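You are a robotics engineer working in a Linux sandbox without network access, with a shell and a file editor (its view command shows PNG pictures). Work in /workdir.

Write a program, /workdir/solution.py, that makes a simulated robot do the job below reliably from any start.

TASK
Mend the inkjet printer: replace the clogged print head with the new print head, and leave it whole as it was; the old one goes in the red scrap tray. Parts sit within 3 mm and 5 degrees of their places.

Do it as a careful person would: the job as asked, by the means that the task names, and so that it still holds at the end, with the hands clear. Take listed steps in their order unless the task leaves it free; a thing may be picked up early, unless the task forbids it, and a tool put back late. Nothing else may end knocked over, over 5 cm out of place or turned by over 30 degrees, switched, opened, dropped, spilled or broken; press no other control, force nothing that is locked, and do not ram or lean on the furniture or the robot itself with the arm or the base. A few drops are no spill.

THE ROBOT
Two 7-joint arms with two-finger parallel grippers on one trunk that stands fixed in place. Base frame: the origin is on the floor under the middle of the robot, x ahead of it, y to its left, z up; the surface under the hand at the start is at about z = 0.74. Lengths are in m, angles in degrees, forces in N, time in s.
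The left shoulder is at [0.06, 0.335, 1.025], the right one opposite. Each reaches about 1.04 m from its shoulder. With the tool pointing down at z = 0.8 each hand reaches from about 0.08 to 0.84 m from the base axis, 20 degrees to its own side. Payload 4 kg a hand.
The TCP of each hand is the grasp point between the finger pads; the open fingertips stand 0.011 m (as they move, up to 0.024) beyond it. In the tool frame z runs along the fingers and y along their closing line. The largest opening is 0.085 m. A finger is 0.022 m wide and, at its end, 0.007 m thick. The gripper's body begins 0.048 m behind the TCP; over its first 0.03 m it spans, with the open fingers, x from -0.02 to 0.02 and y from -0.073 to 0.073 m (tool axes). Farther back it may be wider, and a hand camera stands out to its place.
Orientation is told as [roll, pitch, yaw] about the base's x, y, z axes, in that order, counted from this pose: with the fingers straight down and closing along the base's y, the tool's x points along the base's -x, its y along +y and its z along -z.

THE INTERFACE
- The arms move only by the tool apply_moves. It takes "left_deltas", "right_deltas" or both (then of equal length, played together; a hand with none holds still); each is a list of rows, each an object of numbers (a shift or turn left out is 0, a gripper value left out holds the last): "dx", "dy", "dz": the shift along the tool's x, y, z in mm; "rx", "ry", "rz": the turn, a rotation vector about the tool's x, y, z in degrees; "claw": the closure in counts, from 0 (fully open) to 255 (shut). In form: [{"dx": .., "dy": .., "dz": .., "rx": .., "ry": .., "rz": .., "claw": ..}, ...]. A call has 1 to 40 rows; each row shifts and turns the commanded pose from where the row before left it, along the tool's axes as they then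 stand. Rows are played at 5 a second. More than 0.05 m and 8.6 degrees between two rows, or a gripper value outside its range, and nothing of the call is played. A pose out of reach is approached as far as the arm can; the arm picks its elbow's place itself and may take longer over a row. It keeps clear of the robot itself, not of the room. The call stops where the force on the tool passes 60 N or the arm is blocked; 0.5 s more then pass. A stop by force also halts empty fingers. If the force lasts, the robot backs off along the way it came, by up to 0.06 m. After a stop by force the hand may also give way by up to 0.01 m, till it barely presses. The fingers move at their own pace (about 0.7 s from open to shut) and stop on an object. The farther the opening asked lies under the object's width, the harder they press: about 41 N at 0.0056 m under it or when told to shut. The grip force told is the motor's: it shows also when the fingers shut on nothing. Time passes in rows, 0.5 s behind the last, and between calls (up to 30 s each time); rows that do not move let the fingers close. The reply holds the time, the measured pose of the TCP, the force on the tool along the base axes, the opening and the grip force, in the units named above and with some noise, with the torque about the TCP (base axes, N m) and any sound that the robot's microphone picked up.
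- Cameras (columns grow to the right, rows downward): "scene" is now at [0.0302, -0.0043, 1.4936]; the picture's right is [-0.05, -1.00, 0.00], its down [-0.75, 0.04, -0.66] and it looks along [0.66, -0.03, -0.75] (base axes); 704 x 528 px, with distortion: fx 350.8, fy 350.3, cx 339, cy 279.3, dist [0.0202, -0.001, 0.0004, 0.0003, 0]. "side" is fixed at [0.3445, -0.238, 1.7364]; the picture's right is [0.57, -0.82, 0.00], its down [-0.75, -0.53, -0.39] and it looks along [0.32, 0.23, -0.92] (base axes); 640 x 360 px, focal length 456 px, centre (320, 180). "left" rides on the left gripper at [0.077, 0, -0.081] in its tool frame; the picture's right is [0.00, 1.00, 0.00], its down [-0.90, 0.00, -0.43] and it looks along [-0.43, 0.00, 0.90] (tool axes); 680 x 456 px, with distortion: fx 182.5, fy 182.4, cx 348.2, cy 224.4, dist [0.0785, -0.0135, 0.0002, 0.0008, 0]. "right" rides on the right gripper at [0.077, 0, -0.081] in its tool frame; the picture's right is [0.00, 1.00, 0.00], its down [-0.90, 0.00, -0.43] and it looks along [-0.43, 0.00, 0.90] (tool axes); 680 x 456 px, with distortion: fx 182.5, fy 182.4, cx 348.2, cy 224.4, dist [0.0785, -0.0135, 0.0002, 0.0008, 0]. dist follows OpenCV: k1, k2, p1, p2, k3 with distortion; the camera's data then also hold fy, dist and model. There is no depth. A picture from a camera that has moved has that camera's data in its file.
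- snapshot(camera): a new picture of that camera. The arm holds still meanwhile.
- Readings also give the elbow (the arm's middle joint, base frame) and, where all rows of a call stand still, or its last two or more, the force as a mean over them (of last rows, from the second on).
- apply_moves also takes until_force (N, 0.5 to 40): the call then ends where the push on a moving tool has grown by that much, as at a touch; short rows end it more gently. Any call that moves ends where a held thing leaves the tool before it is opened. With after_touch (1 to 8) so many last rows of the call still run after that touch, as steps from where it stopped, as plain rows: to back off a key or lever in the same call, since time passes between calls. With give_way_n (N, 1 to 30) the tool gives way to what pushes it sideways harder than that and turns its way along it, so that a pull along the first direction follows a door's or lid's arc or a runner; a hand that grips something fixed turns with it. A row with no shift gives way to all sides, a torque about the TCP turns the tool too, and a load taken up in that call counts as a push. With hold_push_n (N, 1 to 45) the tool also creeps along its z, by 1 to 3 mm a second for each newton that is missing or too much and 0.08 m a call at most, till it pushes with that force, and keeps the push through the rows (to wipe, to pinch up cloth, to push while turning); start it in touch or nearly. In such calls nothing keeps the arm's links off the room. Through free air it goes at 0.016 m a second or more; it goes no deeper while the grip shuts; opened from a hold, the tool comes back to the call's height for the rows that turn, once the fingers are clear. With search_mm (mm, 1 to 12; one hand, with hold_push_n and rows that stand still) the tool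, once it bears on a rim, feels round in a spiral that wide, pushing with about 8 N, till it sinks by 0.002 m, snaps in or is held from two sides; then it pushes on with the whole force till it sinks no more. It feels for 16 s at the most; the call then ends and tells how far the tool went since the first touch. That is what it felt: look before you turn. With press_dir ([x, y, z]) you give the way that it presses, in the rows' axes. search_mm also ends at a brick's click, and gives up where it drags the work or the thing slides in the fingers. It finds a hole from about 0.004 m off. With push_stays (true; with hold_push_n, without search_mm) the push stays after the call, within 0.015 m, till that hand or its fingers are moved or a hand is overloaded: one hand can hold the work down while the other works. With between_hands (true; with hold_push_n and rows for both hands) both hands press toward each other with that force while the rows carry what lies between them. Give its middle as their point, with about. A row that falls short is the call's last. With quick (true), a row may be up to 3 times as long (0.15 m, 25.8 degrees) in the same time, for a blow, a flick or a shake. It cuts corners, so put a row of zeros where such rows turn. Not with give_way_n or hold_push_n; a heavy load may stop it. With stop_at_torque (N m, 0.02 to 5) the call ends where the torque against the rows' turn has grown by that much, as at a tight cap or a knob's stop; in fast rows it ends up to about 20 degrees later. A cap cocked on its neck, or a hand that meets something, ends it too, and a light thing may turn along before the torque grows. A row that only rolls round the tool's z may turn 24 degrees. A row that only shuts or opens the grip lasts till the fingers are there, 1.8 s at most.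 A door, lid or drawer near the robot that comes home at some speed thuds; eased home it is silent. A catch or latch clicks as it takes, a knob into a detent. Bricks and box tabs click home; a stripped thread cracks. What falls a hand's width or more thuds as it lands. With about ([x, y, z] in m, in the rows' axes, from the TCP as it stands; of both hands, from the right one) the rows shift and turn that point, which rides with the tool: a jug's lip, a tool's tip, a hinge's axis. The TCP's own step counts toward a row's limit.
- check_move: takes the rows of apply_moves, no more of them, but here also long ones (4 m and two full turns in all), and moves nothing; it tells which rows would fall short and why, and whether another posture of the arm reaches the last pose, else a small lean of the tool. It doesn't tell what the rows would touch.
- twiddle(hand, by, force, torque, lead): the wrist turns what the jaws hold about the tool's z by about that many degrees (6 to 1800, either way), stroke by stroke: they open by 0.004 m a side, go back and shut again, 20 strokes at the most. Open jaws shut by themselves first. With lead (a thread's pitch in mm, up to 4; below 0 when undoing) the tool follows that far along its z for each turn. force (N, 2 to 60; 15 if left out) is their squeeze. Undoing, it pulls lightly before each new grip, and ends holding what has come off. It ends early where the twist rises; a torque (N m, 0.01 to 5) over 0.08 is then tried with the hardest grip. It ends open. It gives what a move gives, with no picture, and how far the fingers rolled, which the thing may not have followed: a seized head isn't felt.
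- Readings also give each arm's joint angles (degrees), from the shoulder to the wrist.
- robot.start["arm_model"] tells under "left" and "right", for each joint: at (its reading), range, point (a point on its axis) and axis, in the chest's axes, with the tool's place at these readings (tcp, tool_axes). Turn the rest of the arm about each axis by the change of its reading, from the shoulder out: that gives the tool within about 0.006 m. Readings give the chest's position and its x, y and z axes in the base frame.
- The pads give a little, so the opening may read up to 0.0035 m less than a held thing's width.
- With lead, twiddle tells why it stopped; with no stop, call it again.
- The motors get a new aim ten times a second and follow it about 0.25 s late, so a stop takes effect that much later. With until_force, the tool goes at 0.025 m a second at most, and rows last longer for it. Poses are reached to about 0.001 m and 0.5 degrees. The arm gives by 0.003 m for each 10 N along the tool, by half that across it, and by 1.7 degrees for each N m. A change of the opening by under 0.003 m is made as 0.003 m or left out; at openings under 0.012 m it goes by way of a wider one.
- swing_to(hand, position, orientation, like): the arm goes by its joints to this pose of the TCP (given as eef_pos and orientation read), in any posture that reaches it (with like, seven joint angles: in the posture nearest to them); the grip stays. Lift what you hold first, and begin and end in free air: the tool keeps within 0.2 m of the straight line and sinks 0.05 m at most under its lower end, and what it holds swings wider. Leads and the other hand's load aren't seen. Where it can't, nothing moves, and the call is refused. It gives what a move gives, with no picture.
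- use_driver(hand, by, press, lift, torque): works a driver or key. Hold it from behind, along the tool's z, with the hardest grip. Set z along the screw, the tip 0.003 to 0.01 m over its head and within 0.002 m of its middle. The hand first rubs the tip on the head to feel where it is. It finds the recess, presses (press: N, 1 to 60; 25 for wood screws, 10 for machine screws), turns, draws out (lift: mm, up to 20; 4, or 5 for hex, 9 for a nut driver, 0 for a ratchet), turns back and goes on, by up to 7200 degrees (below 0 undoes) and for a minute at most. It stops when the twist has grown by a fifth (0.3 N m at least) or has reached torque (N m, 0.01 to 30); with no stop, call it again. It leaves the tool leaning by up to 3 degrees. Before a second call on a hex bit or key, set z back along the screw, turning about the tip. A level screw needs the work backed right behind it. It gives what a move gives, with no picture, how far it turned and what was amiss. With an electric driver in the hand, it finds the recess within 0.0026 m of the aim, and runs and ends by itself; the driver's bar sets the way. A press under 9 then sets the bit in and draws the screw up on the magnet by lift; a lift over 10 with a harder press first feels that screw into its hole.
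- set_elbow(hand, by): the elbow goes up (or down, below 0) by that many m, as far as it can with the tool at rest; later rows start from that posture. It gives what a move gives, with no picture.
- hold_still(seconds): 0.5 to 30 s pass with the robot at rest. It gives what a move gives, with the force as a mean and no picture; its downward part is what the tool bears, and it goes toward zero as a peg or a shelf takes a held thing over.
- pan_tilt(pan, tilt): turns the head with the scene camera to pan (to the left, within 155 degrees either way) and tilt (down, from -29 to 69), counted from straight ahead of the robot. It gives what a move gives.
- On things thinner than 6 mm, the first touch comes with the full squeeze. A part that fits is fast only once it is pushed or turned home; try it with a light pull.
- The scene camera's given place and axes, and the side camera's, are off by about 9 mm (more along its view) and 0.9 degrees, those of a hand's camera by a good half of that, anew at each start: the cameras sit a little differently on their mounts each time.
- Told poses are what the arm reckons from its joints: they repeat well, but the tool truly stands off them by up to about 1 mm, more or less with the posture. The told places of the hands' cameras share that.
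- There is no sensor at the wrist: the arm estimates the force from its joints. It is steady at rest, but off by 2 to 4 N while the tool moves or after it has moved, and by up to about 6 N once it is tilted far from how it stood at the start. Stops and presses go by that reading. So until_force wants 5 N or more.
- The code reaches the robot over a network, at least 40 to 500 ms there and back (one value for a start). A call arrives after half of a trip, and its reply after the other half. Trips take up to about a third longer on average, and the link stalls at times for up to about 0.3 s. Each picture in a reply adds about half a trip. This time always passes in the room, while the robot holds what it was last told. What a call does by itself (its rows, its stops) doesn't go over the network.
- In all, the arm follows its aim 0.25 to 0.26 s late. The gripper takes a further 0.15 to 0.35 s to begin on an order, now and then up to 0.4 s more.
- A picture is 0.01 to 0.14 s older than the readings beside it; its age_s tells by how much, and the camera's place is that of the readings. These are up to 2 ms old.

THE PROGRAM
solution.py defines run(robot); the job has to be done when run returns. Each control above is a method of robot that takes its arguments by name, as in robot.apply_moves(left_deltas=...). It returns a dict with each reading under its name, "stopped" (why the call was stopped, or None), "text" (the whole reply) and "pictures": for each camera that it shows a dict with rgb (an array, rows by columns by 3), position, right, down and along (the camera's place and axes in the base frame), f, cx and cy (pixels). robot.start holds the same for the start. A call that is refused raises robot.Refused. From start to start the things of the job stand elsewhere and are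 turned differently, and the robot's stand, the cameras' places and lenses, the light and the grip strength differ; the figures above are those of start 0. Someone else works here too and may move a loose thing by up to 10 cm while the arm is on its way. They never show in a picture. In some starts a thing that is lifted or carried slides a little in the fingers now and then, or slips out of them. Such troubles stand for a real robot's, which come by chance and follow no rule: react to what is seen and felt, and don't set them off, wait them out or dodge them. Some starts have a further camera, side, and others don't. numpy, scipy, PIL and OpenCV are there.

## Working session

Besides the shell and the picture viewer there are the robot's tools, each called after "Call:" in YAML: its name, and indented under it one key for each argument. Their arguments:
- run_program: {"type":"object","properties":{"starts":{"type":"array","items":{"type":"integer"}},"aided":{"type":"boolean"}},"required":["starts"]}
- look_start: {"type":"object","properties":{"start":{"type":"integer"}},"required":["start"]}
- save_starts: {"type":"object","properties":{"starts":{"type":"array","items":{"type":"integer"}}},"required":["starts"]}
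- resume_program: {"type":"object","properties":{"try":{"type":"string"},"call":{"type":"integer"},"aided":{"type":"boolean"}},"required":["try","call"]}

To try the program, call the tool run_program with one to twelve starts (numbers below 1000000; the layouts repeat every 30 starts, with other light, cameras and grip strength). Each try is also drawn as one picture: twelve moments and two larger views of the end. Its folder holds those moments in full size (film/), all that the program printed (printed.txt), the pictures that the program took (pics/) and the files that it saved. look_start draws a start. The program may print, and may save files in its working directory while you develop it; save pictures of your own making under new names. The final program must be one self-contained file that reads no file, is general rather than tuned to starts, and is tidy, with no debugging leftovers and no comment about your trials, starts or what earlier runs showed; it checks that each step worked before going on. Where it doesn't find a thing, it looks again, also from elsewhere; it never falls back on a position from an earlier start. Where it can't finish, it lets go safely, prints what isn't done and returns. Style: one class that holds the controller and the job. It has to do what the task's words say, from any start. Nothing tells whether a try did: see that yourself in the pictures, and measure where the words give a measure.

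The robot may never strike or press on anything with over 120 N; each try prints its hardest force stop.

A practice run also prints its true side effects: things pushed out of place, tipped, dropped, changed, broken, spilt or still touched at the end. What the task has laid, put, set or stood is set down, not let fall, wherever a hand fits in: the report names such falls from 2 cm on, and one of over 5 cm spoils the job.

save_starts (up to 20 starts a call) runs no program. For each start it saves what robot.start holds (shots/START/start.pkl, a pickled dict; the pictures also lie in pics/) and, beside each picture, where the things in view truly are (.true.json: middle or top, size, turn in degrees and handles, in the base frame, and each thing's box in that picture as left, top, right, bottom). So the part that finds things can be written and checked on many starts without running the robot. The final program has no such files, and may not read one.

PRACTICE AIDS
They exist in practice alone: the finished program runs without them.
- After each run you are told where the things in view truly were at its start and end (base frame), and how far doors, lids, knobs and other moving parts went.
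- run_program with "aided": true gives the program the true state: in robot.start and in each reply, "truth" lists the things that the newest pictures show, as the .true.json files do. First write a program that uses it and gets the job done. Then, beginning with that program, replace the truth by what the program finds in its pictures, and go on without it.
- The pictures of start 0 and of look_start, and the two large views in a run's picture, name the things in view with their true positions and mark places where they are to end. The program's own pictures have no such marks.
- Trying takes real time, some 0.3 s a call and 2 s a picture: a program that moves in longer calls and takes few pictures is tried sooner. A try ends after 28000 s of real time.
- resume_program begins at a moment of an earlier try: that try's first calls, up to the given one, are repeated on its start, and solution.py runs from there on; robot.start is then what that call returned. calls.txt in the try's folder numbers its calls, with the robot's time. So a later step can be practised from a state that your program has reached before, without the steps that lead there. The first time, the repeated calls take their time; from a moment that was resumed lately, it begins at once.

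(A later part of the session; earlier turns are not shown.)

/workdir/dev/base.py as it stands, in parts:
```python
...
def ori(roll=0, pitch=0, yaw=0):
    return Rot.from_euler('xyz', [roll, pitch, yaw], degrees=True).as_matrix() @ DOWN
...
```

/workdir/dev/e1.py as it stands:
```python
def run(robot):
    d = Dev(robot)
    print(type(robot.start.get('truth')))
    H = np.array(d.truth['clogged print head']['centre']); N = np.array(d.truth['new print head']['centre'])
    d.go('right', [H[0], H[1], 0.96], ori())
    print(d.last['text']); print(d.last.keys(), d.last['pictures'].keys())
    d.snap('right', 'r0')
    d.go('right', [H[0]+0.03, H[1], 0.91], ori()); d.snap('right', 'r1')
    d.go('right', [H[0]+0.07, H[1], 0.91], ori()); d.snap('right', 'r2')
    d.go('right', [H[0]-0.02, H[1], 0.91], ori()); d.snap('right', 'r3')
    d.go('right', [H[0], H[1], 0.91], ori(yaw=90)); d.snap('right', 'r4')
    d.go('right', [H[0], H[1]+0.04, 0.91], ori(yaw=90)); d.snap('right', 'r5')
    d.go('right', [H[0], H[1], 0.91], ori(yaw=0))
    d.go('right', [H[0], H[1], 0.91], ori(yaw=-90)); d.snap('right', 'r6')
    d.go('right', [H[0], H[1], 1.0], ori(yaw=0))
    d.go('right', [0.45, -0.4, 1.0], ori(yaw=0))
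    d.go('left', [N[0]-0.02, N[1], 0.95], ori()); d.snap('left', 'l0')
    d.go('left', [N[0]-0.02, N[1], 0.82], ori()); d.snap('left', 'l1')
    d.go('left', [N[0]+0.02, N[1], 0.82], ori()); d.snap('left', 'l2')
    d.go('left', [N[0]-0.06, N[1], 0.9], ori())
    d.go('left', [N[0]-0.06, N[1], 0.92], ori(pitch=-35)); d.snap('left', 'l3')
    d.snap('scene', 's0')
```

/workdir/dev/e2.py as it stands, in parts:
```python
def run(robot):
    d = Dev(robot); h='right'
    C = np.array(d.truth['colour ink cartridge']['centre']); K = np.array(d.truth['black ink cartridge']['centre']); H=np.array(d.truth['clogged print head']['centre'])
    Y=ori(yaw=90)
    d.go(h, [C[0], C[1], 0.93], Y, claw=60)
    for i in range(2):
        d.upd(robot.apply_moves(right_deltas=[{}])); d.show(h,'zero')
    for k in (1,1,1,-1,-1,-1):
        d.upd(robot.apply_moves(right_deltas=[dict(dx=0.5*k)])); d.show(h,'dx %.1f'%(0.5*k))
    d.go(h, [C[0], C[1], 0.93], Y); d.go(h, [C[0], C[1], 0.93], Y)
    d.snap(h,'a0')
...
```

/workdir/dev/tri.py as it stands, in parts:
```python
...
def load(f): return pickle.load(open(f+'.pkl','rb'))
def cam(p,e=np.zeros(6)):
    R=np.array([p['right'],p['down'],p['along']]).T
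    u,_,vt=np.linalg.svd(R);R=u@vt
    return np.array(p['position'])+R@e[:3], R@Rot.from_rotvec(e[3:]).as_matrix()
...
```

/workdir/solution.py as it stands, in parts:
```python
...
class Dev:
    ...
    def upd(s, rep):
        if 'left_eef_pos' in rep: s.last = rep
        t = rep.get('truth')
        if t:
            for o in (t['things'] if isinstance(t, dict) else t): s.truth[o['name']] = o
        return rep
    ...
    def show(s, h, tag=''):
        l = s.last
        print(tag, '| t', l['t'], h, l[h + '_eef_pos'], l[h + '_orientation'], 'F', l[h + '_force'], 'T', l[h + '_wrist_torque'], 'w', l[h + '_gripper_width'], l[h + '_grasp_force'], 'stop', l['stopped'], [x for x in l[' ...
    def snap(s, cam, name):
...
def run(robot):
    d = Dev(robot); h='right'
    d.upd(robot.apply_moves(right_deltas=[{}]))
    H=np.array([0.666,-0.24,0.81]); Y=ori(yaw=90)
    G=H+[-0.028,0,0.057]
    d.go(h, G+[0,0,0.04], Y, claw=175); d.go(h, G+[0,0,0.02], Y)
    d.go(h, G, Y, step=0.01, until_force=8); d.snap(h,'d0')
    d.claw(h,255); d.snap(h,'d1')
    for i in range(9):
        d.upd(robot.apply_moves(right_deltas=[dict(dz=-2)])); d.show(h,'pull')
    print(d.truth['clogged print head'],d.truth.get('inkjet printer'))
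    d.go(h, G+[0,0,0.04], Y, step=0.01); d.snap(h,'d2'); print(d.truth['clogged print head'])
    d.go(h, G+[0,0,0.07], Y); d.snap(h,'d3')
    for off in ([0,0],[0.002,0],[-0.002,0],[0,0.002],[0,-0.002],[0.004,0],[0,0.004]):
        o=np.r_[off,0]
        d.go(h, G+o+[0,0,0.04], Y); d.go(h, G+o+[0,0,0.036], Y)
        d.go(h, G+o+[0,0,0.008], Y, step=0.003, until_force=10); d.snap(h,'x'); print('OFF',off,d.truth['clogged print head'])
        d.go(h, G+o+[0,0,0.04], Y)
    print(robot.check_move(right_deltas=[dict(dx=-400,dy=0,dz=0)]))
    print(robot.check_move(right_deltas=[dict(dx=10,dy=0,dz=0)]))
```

View /workdir/pics/m.png

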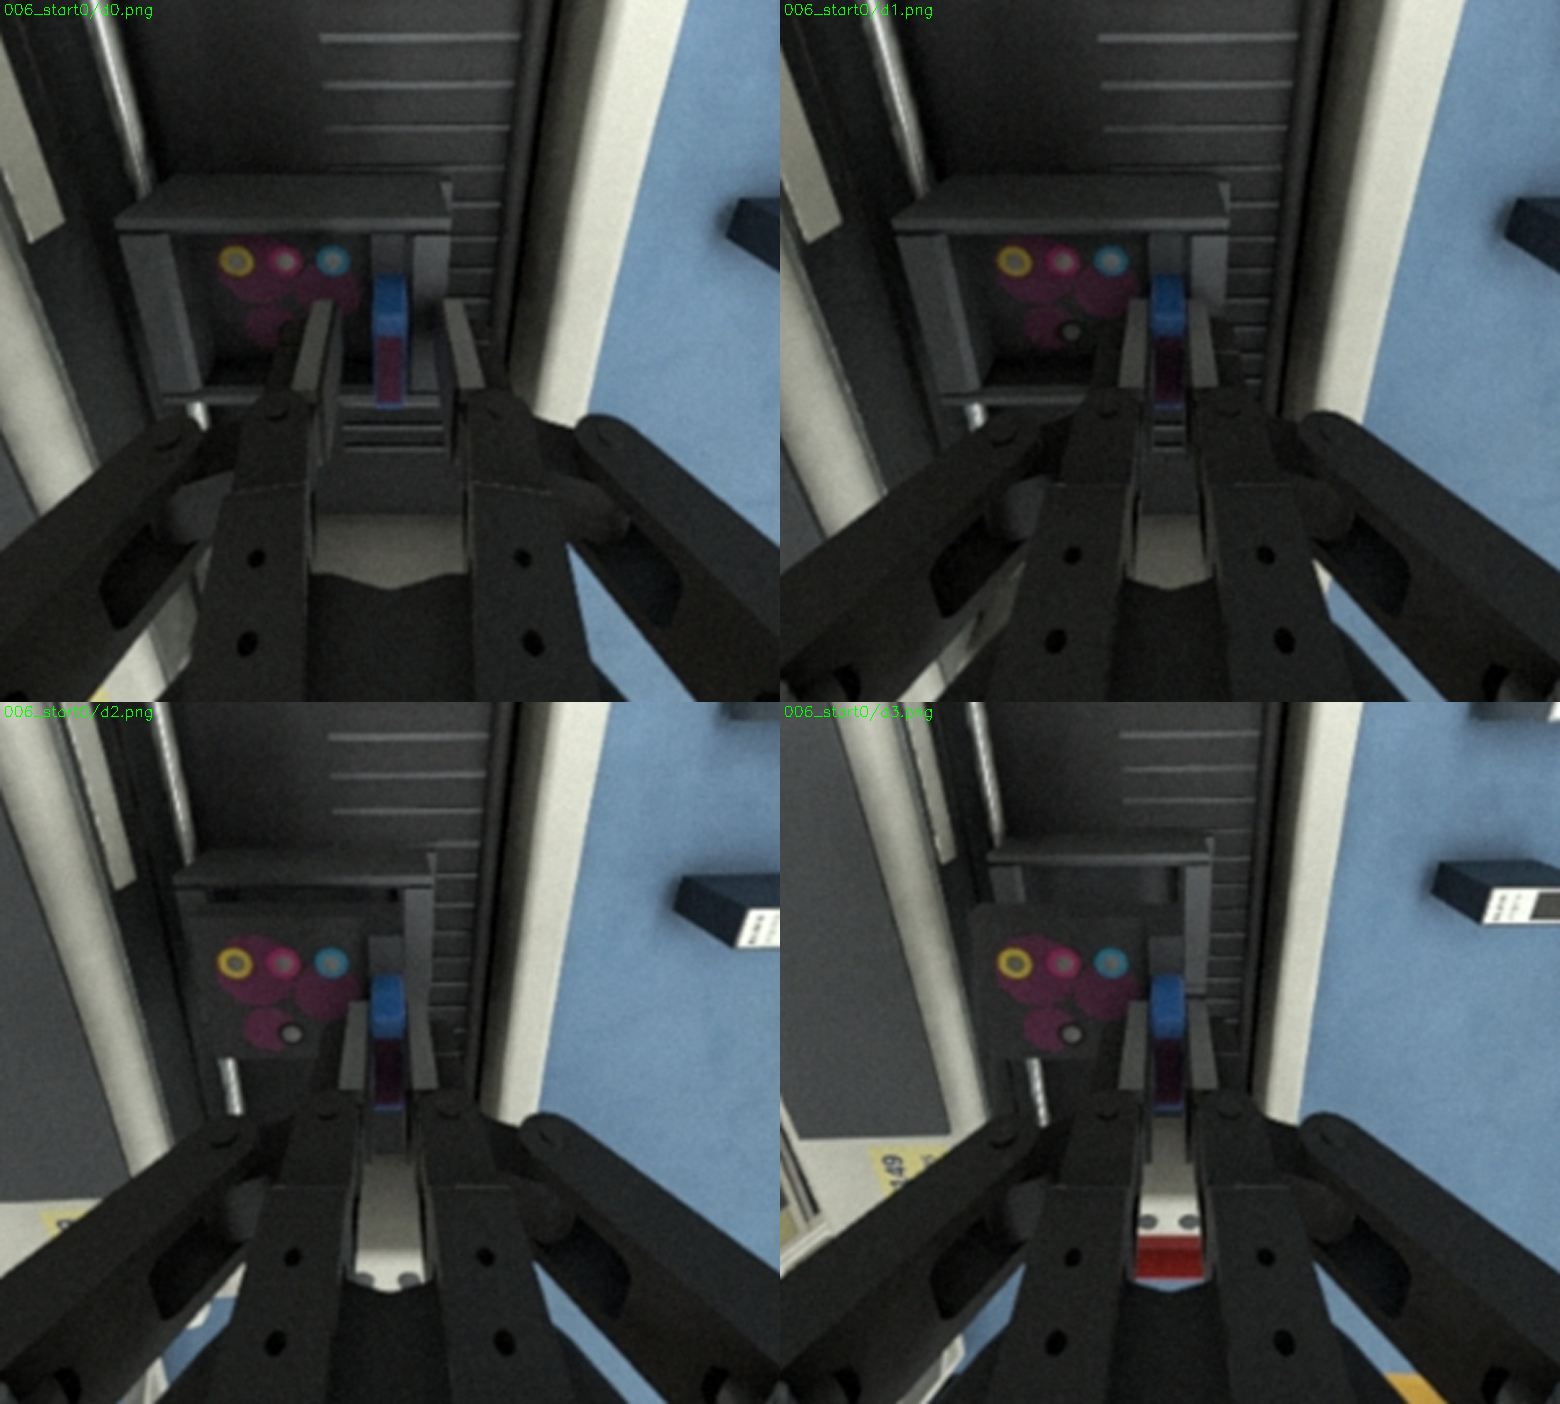

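```bash
cd /workdir; python3 -c "
import pickle,numpy as np,sys
sys.path.insert(0,'dev')
from tri import *
for s in range(30):
    d=pickle.load(open(f'shots/{s}/start.pkl','rb'))
    o=[]
    for h in ('left','right'):
        t=np.array(d[h+'_eef_pos']);R=ori(*d[h+'_orientation']);c,Rc=cam(d['pictures'][h])
        o+=[d[h+'_joint angles'],np.round(R.T@(c-t)*1000,1).tolist(),np.round(Rot.from_matrix(R.T@Rc).as_euler('ZXY',degrees=True),2).tolist()]
    print(s,*o,d['chest position'])
"
```

```text
0 [-2.1, 32.6, -41.9, 73.8, 21.4, 81.3, 141.7] [76.9, 0.1, -81.8] [90.1, -25.46, -0.03] [35.7, 28.3, 69.4, 82.9, -26.4, 86.7, -147.2] [77.3, -0.8, -82.2] [90.03, -25.47, -0.1] [-0.0001, 0.0001, 1.0246]
1 [7.8, 19.0, -27.0, 86.2, 8.8, 76.9, 144.5] [77.0, -0.1, -81.8] [89.95, -25.54, -0.07] [-38.5, 34.5, -82.9, 81.5, 34.2, 93.0, 139.2] [77.1, -0.7, -82.6] [89.97, -25.54, -0.03] [0.0002, -0.0, 1.0249]
2 [26.6, 23.5, -12.3, 64.3, 4.9, 92.6, 142.3] [77.0, 0.2, -81.8] [90.0, -25.58, -0.07] [26.4, 22.1, 52.5, 91.8, -18.1, 75.0, -151.2] [76.3, -0.2, -82.4] [90.03, -25.49, -0.0] [0.0, -0.0001, 1.0248]
3 [20.9, 24.2, -18.9, 78.0, 7.7, 79.2, 140.3] [76.8, 0.1, -82.0] [90.05, -25.48, -0.02] [35.0, 28.6, 61.7, 83.5, -25.2, 82.7, -153.0] [76.3, -0.6, -82.4] [90.0, -25.52, -0.05] [-0.0, 0.0001, 1.0248]
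4 [-7.9, 23.2, -33.3, 80.4, 12.7, 80.1, 154.5] [77.0, 0.2, -81.8] [90.05, -25.51, 0.08] [-15.8, 14.7, -48.9, 81.8, 11.0, 88.3, 147.6] [78.2, -0.5, -81.5] [90.05, -25.48, 0.08] [0.0, -0.0001, 1.0247]
5 [-14.1, 10.0, -38.7, 88.7, 6.2, 83.6, 155.1] [77.0, 0.3, -82.2] [90.12, -25.47, 0.07] [-9.5, 30.9, -47.1, 77.9, 22.5, 80.7, 143.0] [77.5, -0.4, -82.8] [90.11, -25.54, 0.13] [-0.0, -0.0001, 1.0248]
6 [17.5, 22.4, -21.0, 79.4, 7.9, 79.6, 141.5] [77.2, 0.1, -81.8] [89.97, -25.52, -0.07] [119.8, -26.1, 75.2, 91.9, 25.2, 94.7, 136.2] [76.5, 0.6, -82.4] [89.97, -25.56, -0.05] [0.0, 0.0, 1.0249]
7 [6.6, 17.5, -28.8, 77.3, 8.4, 87.2, 145.3] [76.8, 0.1, -81.7] [90.0, -25.53, -0.03] [-41.8, 33.4, -82.3, 85.1, 33.1, 89.8, 140.9] [77.0, -0.6, -82.2] [90.03, -25.54, -0.0] [-0.0001, 0.0, 1.0249]
8 [-32.9, 27.0, -81.8, 87.0, 26.7, 88.8, 131.5] [76.6, 0.0, -81.9] [89.93, -25.4, -0.05] [-32.4, 20.4, -73.4, 84.2, 19.6, 89.7, 140.0] [72.5, 0.8, -73.8] [89.96, -25.48, 0.01] [0.0001, -0.0, 1.0248]
9 [5.8, 19.8, -31.4, 82.6, 10.3, 80.5, 142.6] [76.8, 0.0, -82.0] [89.97, -25.42, 0.03] [-47.3, 29.4, -82.8, 83.6, 29.2, 92.0, 147.1] [76.1, -0.1, -82.5] [89.99, -25.39, 0.02] [-0.0001, -0.0001, 1.0247]
10 [7.3, 19.7, -30.4, 79.3, 9.9, 83.6, 142.6] [75.9, -0.1, -79.4] [90.08, -25.49, 0.03] [-47.9, 30.7, -84.3, 85.0, 30.6, 91.4, 145.2] [76.9, 0.4, -82.3] [89.99, -25.43, -0.02] [-0.0, -0.0, 1.0249]
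11 [-5.6, 14.1, -37.3, 79.8, 8.5, 89.0, 148.9] [77.0, 0.2, -81.8] [90.0, -25.49, -0.0] [1.7, 18.4, -35.8, 77.8, 10.7, 87.2, 143.4] [76.1, -0.3, -82.7] [90.0, -25.52, 0.01] [-0.0001, 0.0002, 1.025]
12 [-8.5, 12.5, -37.9, 81.0, 7.7, 89.1, 151.1] [78.5, 0.1, -81.3] [90.1, -25.51, 0.02] [-13.8, 18.6, -52.1, 82.5, 14.6, 85.9, 142.0] [77.0, -0.6, -82.5] [90.03, -25.46, 0.04] [0.0001, -0.0003, 1.0247]
13 [0.0, 11.0, -26.3, 80.4, 4.8, 89.7, 154.1] [77.1, 0.0, -81.9] [89.94, -25.55, -0.06] [-36.1, 32.9, -75.0, 86.3, 31.8, 85.0, 140.7] [76.0, 0.4, -82.5] [89.98, -25.59, -0.05] [0.0, -0.0002, 1.0247]
14 [-14.5, 30.6, -51.0, 81.7, 24.0, 78.8, 143.0] [77.1, 0.0, -81.9] [90.04, -25.49, -0.12] [-32.0, 37.6, -78.1, 84.7, 36.8, 87.0, 134.7] [77.5, 0.8, -82.6] [90.02, -25.45, -0.1] [-0.0001, 0.0, 1.0247]
15 [14.3, 19.9, -23.6, 70.7, 7.8, 90.8, 143.4] [76.9, -0.1, -81.7] [89.98, -25.65, -0.03] [-42.9, 33.2, -83.0, 85.4, 32.9, 90.0, 141.3] [77.6, 0.6, -82.6] [89.97, -25.6, 0.01] [0.0, -0.0, 1.0249]
16 [-1.4, 21.3, -23.0, 79.2, 8.3, 81.1, 158.5] [77.1, -0.3, -82.1] [90.0, -25.58, 0.02] [-42.5, 32.4, -80.4, 87.1, 32.1, 87.3, 142.1] [77.4, 0.8, -82.5] [89.93, -25.54, -0.02] [0.0001, 0.0001, 1.0249]
17 [-1.2, 33.0, -41.0, 74.1, 21.2, 80.3, 141.3] [77.1, 0.1, -81.8] [90.05, -25.5, 0.1] [-50.8, 32.6, -88.3, 87.4, 32.5, 91.2, 143.7] [77.1, 0.7, -82.7] [90.05, -25.44, 0.07] [0.0001, 0.0, 1.0249]
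18 [-3.2, 14.2, -34.5, 82.7, 8.1, 85.6, 149.1] [77.1, -0.0, -82.1] [89.93, -25.57, 0.0] [2.3, 16.9, -33.2, 76.5, 9.2, 89.2, 145.6] [76.7, 0.9, -82.4] [89.89, -25.46, -0.01] [0.0001, 0.0001, 1.0248]
19 [-32.1, 26.7, -81.2, 85.7, 26.3, 89.9, 131.9] [76.7, -0.1, -82.1] [90.02, -25.42, -0.03] [-15.9, 28.1, -50.3, 79.3, 21.5, 82.4, 146.2] [76.4, 1.0, -82.5] [89.97, -25.39, -0.01] [0.0002, 0.0, 1.0248]
20 [4.6, 34.9, -37.9, 69.5, 20.7, 82.2, 139.9] [76.7, -0.2, -81.9] [90.01, -25.45, -0.06] [-26.9, 28.7, -61.8, 82.7, 25.2, 83.3, 145.3] [76.0, -0.7, -82.7] [90.04, -25.44, -0.08] [0.0001, 0.0, 1.0248]
21 [-7.7, 17.7, -23.9, 84.6, 7.2, 79.1, 163.4] [77.0, 0.1, -81.8] [90.01, -25.55, 0.06] [-28.0, 29.9, -65.6, 81.0, 27.2, 86.1, 143.7] [77.7, 0.6, -83.1] [90.06, -25.48, 0.09] [0.0, 0.0, 1.0246]
22 [-6.8, 24.5, -34.6, 78.6, 13.8, 81.1, 152.5] [76.7, 0.2, -81.8] [90.05, -25.47, -0.01] [-37.3, 26.0, -69.8, 80.1, 24.3, 90.2, 149.6] [77.6, -0.2, -82.6] [90.02, -25.45, -0.02] [-0.0001, 0.0003, 1.0248]
23 [-7.9, 25.8, -36.1, 82.1, 15.2, 77.2, 151.0] [76.4, 0.1, -81.8] [90.05, -25.47, 0.05] [-24.5, 33.7, -64.6, 84.5, 30.5, 80.7, 138.9] [77.4, -0.5, -82.6] [90.0, -25.43, 0.03] [-0.0001, -0.0001, 1.0246]
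24 [-20.7, 22.3, -62.3, 88.5, 19.8, 81.2, 137.0] [77.0, 0.1, -81.6] [90.05, -25.47, -0.05] [-41.5, 19.2, -80.1, 84.9, 19.0, 91.4, 142.6] [76.3, 0.5, -82.4] [90.03, -25.46, -0.06] [0.0, -0.0002, 1.0248]
25 [-12.7, 23.6, -38.2, 83.7, 14.7, 77.7, 153.7] [77.1, 0.2, -82.0] [90.09, -25.54, 0.02] [16.7, 20.2, -20.8, 72.2, 7.0, 88.8, 143.6] [76.1, 0.1, -82.4] [90.12, -25.51, 0.01] [-0.0001, 0.0, 1.0248]
26 [-2.8, 17.8, -39.3, 80.4, 11.2, 85.7, 144.0] [77.1, 0.0, -82.0] [89.92, -25.46, 0.04] [-43.3, 33.7, -78.6, 93.2, 33.5, 81.2, 140.6] [76.6, 0.9, -82.7] [89.96, -25.41, 0.0] [0.0, 0.0001, 1.0248]
27 [135.2, -42.6, 85.7, 91.7, 42.6, 91.6, 130.5] [76.7, 0.1, -82.1] [90.01, -25.5, -0.07] [-8.4, 18.7, -45.1, 86.6, 13.4, 80.2, 142.5] [77.5, -0.4, -82.5] [90.01, -25.51, -0.01] [-0.0002, 0.0, 1.0248]
28 [-4.3, 14.9, -36.2, 83.9, 8.9, 84.0, 148.0] [76.7, -0.1, -81.7] [90.05, -25.51, -0.06] [-36.1, 19.6, -75.7, 84.3, 19.1, 90.6, 141.4] [77.9, 0.5, -82.8] [89.98, -25.48, -0.13] [0.0002, -0.0001, 1.0248]
29 [-2.6, 13.3, -33.0, 78.3, 7.2, 90.5, 150.4] [77.0, -0.2, -81.9] [90.11, -25.44, 0.14] [-33.7, 34.1, -75.9, 83.6, 33.0, 87.4, 139.0] [77.3, 0.7, -82.5] [90.09, -25.5, 0.08] [0.0, -0.0001, 1.0247]
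```

```bash
cd /workdir; cat > dev/e4.py <<'EOF'
import numpy as np, cv2, pickle
from scipy.spatial.transform import Rotation as Rot
DOWN = np.diag([-1.0, 1.0, -1.0])
def spin(deg): return Rot.from_euler('z', deg, degrees=True).as_matrix()
def tool(yaw, rx=0., ry=0.): return spin(yaw) @ Rot.from_rotvec([rx, ry, 0], degrees=True).as_matrix() @ DOWN
def split(R):
    M = R @ DOWN; q = Rot.from_matrix(M).as_quat(); yaw = np.degrees(2*np.arctan2(q[2], q[3]))
    return np.r_[yaw, Rot.from_matrix(spin(-yaw) @ M).as_rotvec(degrees=True)[:2]]
UP=np.array([0,0,1.])
NAMES=dict(colour='colour ink cartridge',black='black ink cartridge',old='clogged print head',new='new print head',tray='red scrap tray',printer='inkjet printer')
class Job:
    def __init__(s, robot):
        s.r=robot; s.last=robot.start; s.truth={}; s.n=0; s.note(robot.start); s.aim={h:s.pose(h) for h in ('left','right')}
    def note(s, rep):
        if 'left_eef_pos' in rep: s.last=rep
        for o in rep.get('truth') or []: s.truth[o['name']]=o
        return rep
    def T(s,n): return s.truth[NAMES[n]]
    def pt(s,n,tag=''):
        o=s.T(n); print('   TRUE',tag,n,o['centre'],o['yaw'],o['tilt'])
    def pose(s,h): return np.array(s.last[h+'_eef_pos']), Rot.from_euler('xyz',s.last[h+'_orientation'],degrees=True).as_matrix()@DOWN
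    def rows(s,h,pts,step,turn=8.):
        p,R=s.aim[h]; a=split(R); sg=1 if h=='right' else -1
        j7=s.last[h+'_joint angles'][6]; sh=np.array([0.06,-0.335*sg,1.025]); out=[]
        az=lambda p,R: np.degrees(np.arctan2(*(p-0.31*R[:,2]-sh)[1::-1]))
        for q,Q in pts:
            q=np.array(q,float); Q=R if Q is None else Q; b=split(Q)
            d=(b[0]-a[0]+180)%360-180; j=j7+sg*(d-(az(q,Q)-az(p,R)))
            if abs(j)>180 and abs(d)>20: d-=sg*360*np.sign(j); j-=360*np.sign(j)
            b[0]=a[0]+d; j7=j
            n=max(1,int(np.ceil(max(np.linalg.norm(q-p)/step,(abs(d)+np.linalg.norm(b[1:]-a[1:]))/turn))))
            for i in range(1,n+1):
                N=tool(*(a+(b-a)*i/n))
                out.append(dict(zip(('dx','dy','dz','rx','ry','rz'),map(float,np.r_[R.T@(q-p)*1000/n,Rot.from_matrix(R.T@N).as_rotvec(degrees=True)])))); R=N
            p,a=q,b
        return out,(p,R)
    def go(s,h,*pts,step=0.04,claw=None,**kw):
        pts=[p if isinstance(p,tuple) else (p,None) for p in pts]
        rows,end=s.rows(h,pts,step); p0=s.aim[h][0]
        if claw is not None: rows[0]['claw']=claw
        while rows:
            s.note(s.r.apply_moves(**{h+'_deltas':rows[:40]},**kw)); rows=rows[40:]
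            if s.last['stopped']: break
        p,R=s.pose(h)
        if s.last['stopped'] and len(pts)==1 and np.linalg.norm(end[0]-p0)>1e-4:
            u=(end[0]-p0)/np.linalg.norm(end[0]-p0); end=(p0+u*(u@(p-p0)),end[1])
        if np.linalg.norm(p-end[0])>0.025 or np.degrees(Rot.from_matrix(R.T@end[1]).magnitude())>5: print('RESYNC'); end=(p,R)
        s.aim[h]=end; s.show(h,'go %s'%np.round(pts[-1][0],4)); return not s.last['stopped']
    def show(s,h,tag=''):
        l=s.last
        print(tag,'| t',l['t'],h[0],l[h+'_eef_pos'],l[h+'_orientation'],'F',l[h+'_force'],'w',l[h+'_gripper_width'],l[h+'_grasp_force'],'j7',l[h+'_joint angles'][6],(l['stopped'] or '')[:110],l.get('heard',''))
    def claw(s,h,c):
        s.note(s.r.apply_moves(**{h+'_deltas':[dict(claw=c)]})); s.show(h,'claw %d'%c)
    def snap(s,cam,name):
        rep=s.note(s.r.snapshot(camera=cam)); p=rep['pictures'][cam]; s.n+=1; name='%02d_%s'%(s.n,name)
        pickle.dump(dict(p,hand=cam,rep={k:v for k,v in s.last.items() if k!='pictures'},truth=rep.get('truth')),open(name+'.pkl','wb')); cv2.imwrite(name+'.png',p['rgb'][...,::-1])
    def grasp(s,n,tilt=0,turn=0):
        o=s.T(n); c=np.array(o['centre']); y=o['yaw']
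        if n in('old','new'): return c+spin(y)@[0,-0.028,0.032], tool(y+180)
        return c+UP*0.0335, tool(y+180)
    def pull(s,n):
        h='right'; g,R=s.grasp(n); cl=175 if n=='old' else 50
        s.go(h,(g+UP*0.06,R),claw=cl); s.snap(h,'above_'+n); s.pt(n,'above')
        s.go(h,g+UP*0.015); s.go(h,g,step=0.01,until_force=8); s.claw(h,255)
        for i in range(14):
            s.go(h,s.aim[h][0]+UP*0.003)
            if 'pop' in s.last['text']: break
        s.go(h,g+UP*0.065,step=0.02); s.snap(h,'held_'+n); s.pt(n,'pulled'); s.pt('printer')
        return g
    def put(s,h,n,g,R,cl):
        p=s.aim[h][0]; s.go(h,(np.r_[g[:2],p[2]],R),g+UP*0.012); s.snap(h,'put_'+n); s.pt(n,'put')
        s.go(h,g-UP*0.01,step=0.004,until_force=6); s.claw(h,cl); s.go(h,g+UP*0.05); s.snap(h,'laid_'+n); s.pt(n,'laid')
    def pick(s,h,n,g,R,cl,lift):
        s.go(h,(g-R[:,2]*0.06,R),claw=cl); c=np.array(s.T(n)['centre']); s.snap(h,'above_'+n); s.pt(n,'above')
        if np.linalg.norm(c-s.T(n)['centre'])>0.004: print('MOVED'); return False
        s.go(h,g-R[:,2]*0.012); s.go(h,g,step=0.01,until_force=8); s.snap(h,'at_'+n); s.pt(n,'at')
        if np.linalg.norm(c-s.T(n)['centre'])>0.004: print('MOVED late'); s.go(h,g-R[:,2]*0.06); return False
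        s.claw(h,255); s.go(h,g+UP*lift); s.snap(h,'held_'+n); s.pt(n,'lifted'); return True
    def ferry(s,n,to,z):
        h='left'
        for k in range(3):
            o=s.T(n); c=np.array(o['centre']); y=o['yaw']; best=None
            for t in (0,90,180,270):
                for tilt in range(-40,41,5):
                    R=tool(y+t,0,tilt); tab=c+spin(y)@[0,-0.028,0.009+0.011*abs(np.sin(np.radians(tilt)))]; g=tab-R[:,2]*0.023
                    w=g-0.31*R[:,2]+UP*0.05-[0.06,0.335,1.025]; yy=(y+t+25)%360
                    cost=abs(tilt)+1000*max(0,np.linalg.norm(w)-0.705)*10+(8 if t%180 else 0)+(100 if not 25<yy<320 else 0)
                    if best is None or cost<best[0]: best=cost,t,tilt,g,R
            _,t,tilt,g,R=best; print('ferry',n,best[:3])
            s.go(h,(np.r_[g[:2]-R[:2,2]*0.12-[0.04,0],0.92],R))
            if s.pick(h,n,g,R,110 if t%180 else 160,0.055): break
        best=None
        for y2 in range(-120,100,15) if n=='new' else range(-180,180,15):
            R2=spin(y2-y)@R; g2=np.r_[to[:2],z+0.025]+spin(y2-y)@(g-c); yy=(y2+t+50)%360
            cost=abs(yy-180)*0.2+ (R2[:2,2]@(np.array([0.06,0.335])-to[:2]))*300+abs(y2+90)*0.05
            if best is None or cost<best[0]: best=cost,g2,R2,y2
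        print('to',best[3])
        s.put(h,n,best[1],best[2],110 if t%180 else 160)
        s.go(h,np.r_[best[1][:2],0.93],(np.array([0.4,0.35,1.0]),tool(90)))
    def insert(s,n,g0):
        h='right'; cl=160 if n=='new' else 30
        for k in range(3):
            g,R=s.grasp(n); s.go(h,(np.r_[g[:2],0.93],R))
            if s.pick(h,n,g,R,cl,0.04): break
        s.go(h,np.r_[g[:2],g0[2]+0.065],(g0+UP*0.065,tool(90)),g0+UP*(0.04 if n=='new' else 0.03 if n=='black' else 0.06)); s.snap(h,'over_'+n); s.pt(n,'over')
        s.go(h,g0-UP*0.004,step=0.004,until_force=8); s.snap(h,'touch_'+n); s.pt(n,'touch')
        for i in range(9):
            s.go(h,s.aim[h][0]-UP*0.002)
            if 'click' in s.last['text'] or s.last[h+'_force'][2]>42: break
        s.snap(h,'in_'+n); s.pt(n,'pressed')
        s.go(h,s.pose(h)[0]+UP*0.002); s.claw(h,175 if n=='new' else 50); s.go(h,g0+UP*0.06); s.snap(h,'done_'+n); s.pt(n,'done')
def run(robot):
    s=Job(robot); h='right'; H=np.array(s.T('old')['centre'])
    s.go('left',(np.array([0.4,0.35,1.0]),tool(90))); s.snap('scene','scene')
    s.go(h,(np.r_[H[:2],0.98],tool(90))); s.snap(h,'high')
    G={}
    for n,dy in (('colour',-0.13),('black',-0.03)):
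        G[n]=s.pull(n); s.put(h,n,np.array([H[0]-0.21,H[1]+dy,0.7995]),tool(90),30); s.go(h,np.r_[s.aim[h][0][:2],0.93])
    G['new']=s.pull('old'); spot=np.array([H[0]-0.22,H[1]+0.12,0.797])
    s.put(h,'old',spot+[-0.028,0,0],tool(90),160); s.go(h,np.r_[spot[:2],0.93],np.array([0.4,-0.4,1.0])); s.snap('scene','scene')
    s.ferry('old',np.array(s.T('tray')['centre']),0.744); s.snap('scene','scene')
    s.ferry('new',spot,0.74); s.snap('scene','scene')
    for n in ('new','black','colour'): s.insert(n,G[n]); s.snap('scene','scene')
    s.go(h,np.r_[H[:2]-[0.1,0.1],1.0])
EOF
cp dev/e4.py solution.py
```

```text
(no output)
```

Call:
run_program:
  starts: [0,1]
  aided: true

```text
start 0: the program ran to its end; ended at 230 s after 177 calls; force stops 0; side effects: none; picture: runs/007_start0/film.png
truly, at the start (base frame, m): new print head middle [0.768, 0.072, 0.765], turned -1.0 degrees; black ink cartridge middle [0.671, -0.224, 0.85], turned -90.0 degrees; colour ink cartridge middle [0.671, -0.251, 0.85], turned -90.0 degrees; clogged print head middle [0.666, -0.24, 0.835], turned -90.0 degrees; scrap tray top [0.62, 0.055, 0.744], turned -90.0 degrees; red scrap tray middle [0.62, 0.055, 0.755], turned -90.0 degrees; inkjet printer middle [0.69, -0.24, 0.802], turned -90.0 degrees; key cap middle [0.573, -0.661, 0.746], turned -116.0 degrees; key cap middle [0.632, -0.662, 0.746], turned -125.0 degrees
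truly, at the end (base frame, m): new print head middle [0.722, -0.241, 0.85], turned -83.0 degrees; black ink cartridge middle [0.615, -0.145, 0.798], turned 10.0 degrees; colour ink cartridge middle [0.654, -0.26, 0.846], turned -80.0 degrees; clogged print head middle [0.618, 0.057, 0.769], turned 134.0 degrees; scrap tray top [0.62, 0.055, 0.744], turned -90.0 degrees; inkjet printer middle [0.679, -0.262, 0.802], turned -83.0 degrees; key cap middle [0.573, -0.661, 0.746], turned -116.0 degrees; key cap middle [0.632, -0.662, 0.746], turned -125.0 degrees; key cap middle [0.683, -0.662, 0.746], turned -59.0 degrees; red scrap tray middle [0.62, 0.055, 0.755], turned -90.0 degrees
206.3 r [0.4567, -0.371, 0.7993] [-0.1, 0.1, 90.1] F [0.4, -0.7, 0.8] w 0.0532 40.1 j7 -53.1  
go [ 0.457  -0.37    0.8395] | t 207.5 r [0.4569, -0.3711, 0.8394] [-0.1, 0.1, 90.1] F [1.4, -0.6, -0.7] w 0.0532 41.2 j7 -57.0  
   TRUE lifted colour [0.457, -0.37, 0.806] -90.0 0
go [ 0.671  -0.251   0.9435] | t 210.9 r [0.6716, -0.2516, 0.9434] [-0.1, 0.1, 90.0] F [1.4, -0.5, -0.7] w 0.0532 40.8 j7 -82.1  
   TRUE over colour [0.672, -0.251, 0.91] -90.0 0
go [ 0.671  -0.251   0.8795] | t 212.9 r [0.6709, -0.2521, 0.9396] [0.0, 0.2, 90.1] F [1.4, 0.6, -1.5] w 0.0532 40.4 j7 -81.9 stopped in row 4 (right hand): the force on the tool changed by as much as was asked; the commanded pose now l 
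   TRUE touch colour [0.671, -0.251, 0.907] -90.0 0
go [ 0.671  -0.251   0.9376] | t 214.6 r [0.6707, -0.2524, 0.9393] [-0.1, 0.1, 90.1] F [0.4, -0.2, 1.0] w 0.0532 40.7 j7 -81.9  
go [ 0.671  -0.251   0.9356] | t 215.6 r [0.6706, -0.2525, 0.9384] [0.1, 0.1, 90.1] F [-2.5, -1.1, 4.7] w 0.0532 40.3 j7 -81.8  
go [ 0.671  -0.251   0.9336] | t 216.6 r [0.6704, -0.2516, 0.9327] [0.3, 0.2, 90.1] F [-0.5, -0.7, -1.6] w 0.0532 40.0 j7 -81.8  
go [ 0.671  -0.251   0.9316] | t 217.7 r [0.6703, -0.2519, 0.933] [0.2, 0.1, 90.1] F [-1.6, -0.9, 0.0] w 0.0532 40.6 j7 -81.7  
go [ 0.671  -0.251   0.9296] | t 218.7 r [0.6703, -0.252, 0.9315] [0.2, 0.1, 90.1] F [-2.3, -0.9, 1.4] w 0.0532 40.6 j7 -81.7  
go [ 0.671  -0.251   0.9276] | t 219.7 r [0.6702, -0.2524, 0.9291] [0.2, 0.1, 90.1] F [-2.6, -1.3, 1.3] w 0.0532 41.2 j7 -81.6  
go [ 0.671  -0.251   0.9256] | t 220.7 r [0.6704, -0.2524, 0.9275] [0.2, 0.1, 90.1] F [-1.7, -1.7, 2.1] w 0.0532 41.4 j7 -81.5  
go [ 0.671  -0.251   0.9236] | t 221.7 r [0.6703, -0.2521, 0.925] [0.2, 0.2, 90.1] F [-2.9, -0.6, 0.8] w 0.0532 40.5 j7 -81.6  
go [ 0.671  -0.251   0.9216] | t 222.8 r [0.6702, -0.2524, 0.9232] [0.2, 0.1, 90.1] F [-1.2, -0.5, 0.1] w 0.0532 40.7 j7 -81.5  
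   TRUE pressed colour [0.67, -0.251, 0.89] -90.0 0
go [ 0.6702 -0.2524  0.9252] | t 224.3 r [0.6701, -0.2539, 0.9265] [-0.1, 0.1, 90.0] F [1.1, -0.9, -1.8] w 0.0532 40.9 j7 -81.4  
claw 50 | t 225.8 r [0.6701, -0.2532, 0.9254] [-0.1, 0.2, 90.0] F [2.1, -0.7, -1.2] w 0.0691 0.0 j7 -81.4  
go [ 0.671  -0.251   0.9435] | t 226.8 r [0.6713, -0.2516, 0.9441] [-0.1, 0.2, 90.0] F [1.2, -0.2, -0.6] w 0.0691 0.1 j7 -82.3  
   TRUE done colour [0.654, -0.26, 0.846] -80.0 39
go [ 0.566 -0.34   1.   ] | t 229.3 r [0.5663, -0.3407, 1.0009] [-0.3, 0.0, 90.1] F [1.4, 0.1, 0.1] w 0.0691 0.0 j7 -71.9

start 1: the program ran to its end; ended at 221 s after 208 calls; force stops 4, the hardest at 89 N; side effects: inkjet was pushed out of place; inkjet is still touched; picture: runs/007_start1/film.png
truly, at the start (base frame, m): new print head middle [0.696, 0.09, 0.765], turned -49.0 degrees; black ink cartridge middle [0.621, -0.174, 0.85], turned -90.0 degrees; colour ink cartridge middle [0.621, -0.201, 0.85], turned -90.0 degrees; clogged print head middle [0.616, -0.19, 0.835], turned -90.0 degrees; scrap tray top [0.57, 0.105, 0.744], turned -90.0 degrees; red scrap tray middle [0.57, 0.105, 0.755], turned -90.0 degrees; inkjet printer middle [0.64, -0.19, 0.802], turned -90.0 degrees
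truly, at the end (base frame, m): new print head middle [0.494, -0.005, 0.765], turned -41.0 degrees; black ink cartridge middle [0.407, -0.227, 0.858], turned -89.0 degrees; colour ink cartridge middle [0.623, -0.202, 0.766], turned -87.0 degrees; clogged print head middle [0.395, -0.242, 0.835], turned -89.0 degrees; scrap tray top [0.57, 0.105, 0.744], turned -90.0 degrees; red scrap tray middle [0.57, 0.105, 0.755], turned -90.0 degrees; inkjet printer middle [0.419, -0.242, 0.802], turned -89.0 degrees; key cap middle [0.523, -0.611, 0.746], turned -116.0 degrees; key cap middle [0.582, -0.612, 0.746], turned -125.0 degrees; key cap middle [0.633, -0.612, 0.746], turned -59.0 degrees; leaflet middle [0.917, 0.073, 0.873], turned -88.0 degrees
F [0.7, -0.9, 0.8] w 0.0751 0.0 j7 -98.5  
   TRUE at colour [0.384, -0.315, 0.814] -94.0 0
claw 255 | t 198.4 r [0.3849, -0.3152, 0.8469] [0.1, -0.1, 85.8] F [0.7, -1.1, 0.9] w 0.0532 41.6 j7 -98.5  
go [ 0.384  -0.315   0.8875] | t 199.5 r [0.3843, -0.3153, 0.8874] [0.1, -0.1, 85.8] F [0.5, -1.4, -0.2] w 0.0532 40.9 j7 -97.8  
   TRUE lifted colour [0.385, -0.315, 0.854] -94.0 0
go [ 0.621  -0.201   0.9435] | t 202.6 r [0.622, -0.2012, 0.9425] [0.3, 0.1, 89.7] F [2.2, -1.2, -0.8] w 0.0532 41.3 j7 -105.3  
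   TRUE over colour [0.622, -0.201, 0.91] -91.0 0
go [ 0.621  -0.201   0.8795] | t 206.9 r [0.6217, -0.2016, 0.8776] [0.4, 0.1, 89.7] F [-0.1, -1.4, 0.4] w 0.0532 41.7 j7 -106.2  
   TRUE touch colour [0.622, -0.202, 0.845] -91.0 0
go [ 0.621  -0.201   0.8775] | t 208.0 r [0.6216, -0.2017, 0.8754] [0.4, 0.1, 89.7] F [0.7, -1.2, 0.4] w 0.0532 41.8 j7 -106.2  
go [ 0.621  -0.201   0.8755] | t 208.9 r [0.6215, -0.2017, 0.8732] [0.4, 0.1, 89.7] F [1.3, -1.9, 0.7] w 0.0532 41.7 j7 -106.1  
go [ 0.621  -0.201   0.8735] | t 209.8 r [0.6216, -0.2017, 0.8721] [0.4, 0.1, 89.7] F [1.2, -1.8, 1.0] w 0.0532 41.5 j7 -106.2  
go [ 0.621  -0.201   0.8715] | t 210.6 r [0.6217, -0.2017, 0.87] [0.4, 0.1, 89.7] F [0.6, -1.6, 0.7] w 0.0532 41.6 j7 -106.2  
go [ 0.621  -0.201   0.8695] | t 211.5 r [0.6216, -0.2016, 0.8676] [0.4, 0.1, 89.7] F [0.6, -2.3, 0.4] w 0.0532 41.5 j7 -106.2  
go [ 0.621  -0.201   0.8675] | t 212.3 r [0.6217, -0.2018, 0.8655] [0.4, 0.1, 89.7] F [0.6, -2.4, 0.4] w 0.0532 41.6 j7 -106.2  
go [ 0.621  -0.201   0.8655] | t 213.2 r [0.6217, -0.2018, 0.863] [0.4, 0.1, 89.7] F [0.5, -2.1, 0.3] w 0.0532 41.9 j7 -106.2  
go [ 0.621  -0.201   0.8635] | t 214.1 r [0.6217, -0.2019, 0.8623] [0.4, 0.1, 89.7] F [0.0, -2.5, 0.2] w 0.0532 41.9 j7 -106.1  
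go [ 0.621  -0.201   0.8615] | t 215.0 r [0.6214, -0.2019, 0.8598] [0.4, 0.1, 89.7] F [-0.8, -2.0, 0.5] w 0.0532 42.0 j7 -106.1  
   TRUE pressed colour [0.621, -0.202, 0.827] -91.0 0
go [ 0.6214 -0.2019  0.8618] | t 216.1 r [0.6216, -0.2018, 0.8602] [0.3, 0.1, 89.7] F [-0.9, -1.9, 0.6] w 0.0532 41.6 j7 -106.2  
claw 50 | t 217.6 r [0.6226, -0.2018, 0.8602] [0.3, 0.1, 90.2] F [-1.1, -1.8, 1.3] w 0.0692 0.0 j7 -105.7  
go [ 0.621  -0.201   0.9435] | t 218.9 r [0.6221, -0.2013, 0.9415] [0.1, 0.1, 90.1] F [1.7, -2.3, -0.1] w 0.0692 0.0 j7 -105.0  
   TRUE done colour [0.623, -0.202, 0.766] -87.0 0
go [ 0.516 -0.29   1.   ] | t 221.2 r [0.5169, -0.2906, 0.9982] [0.1, 0.0, 90.1] F [1.1, -1.8, 1.0] w 0.0692 0.1 j7 -96.4
```

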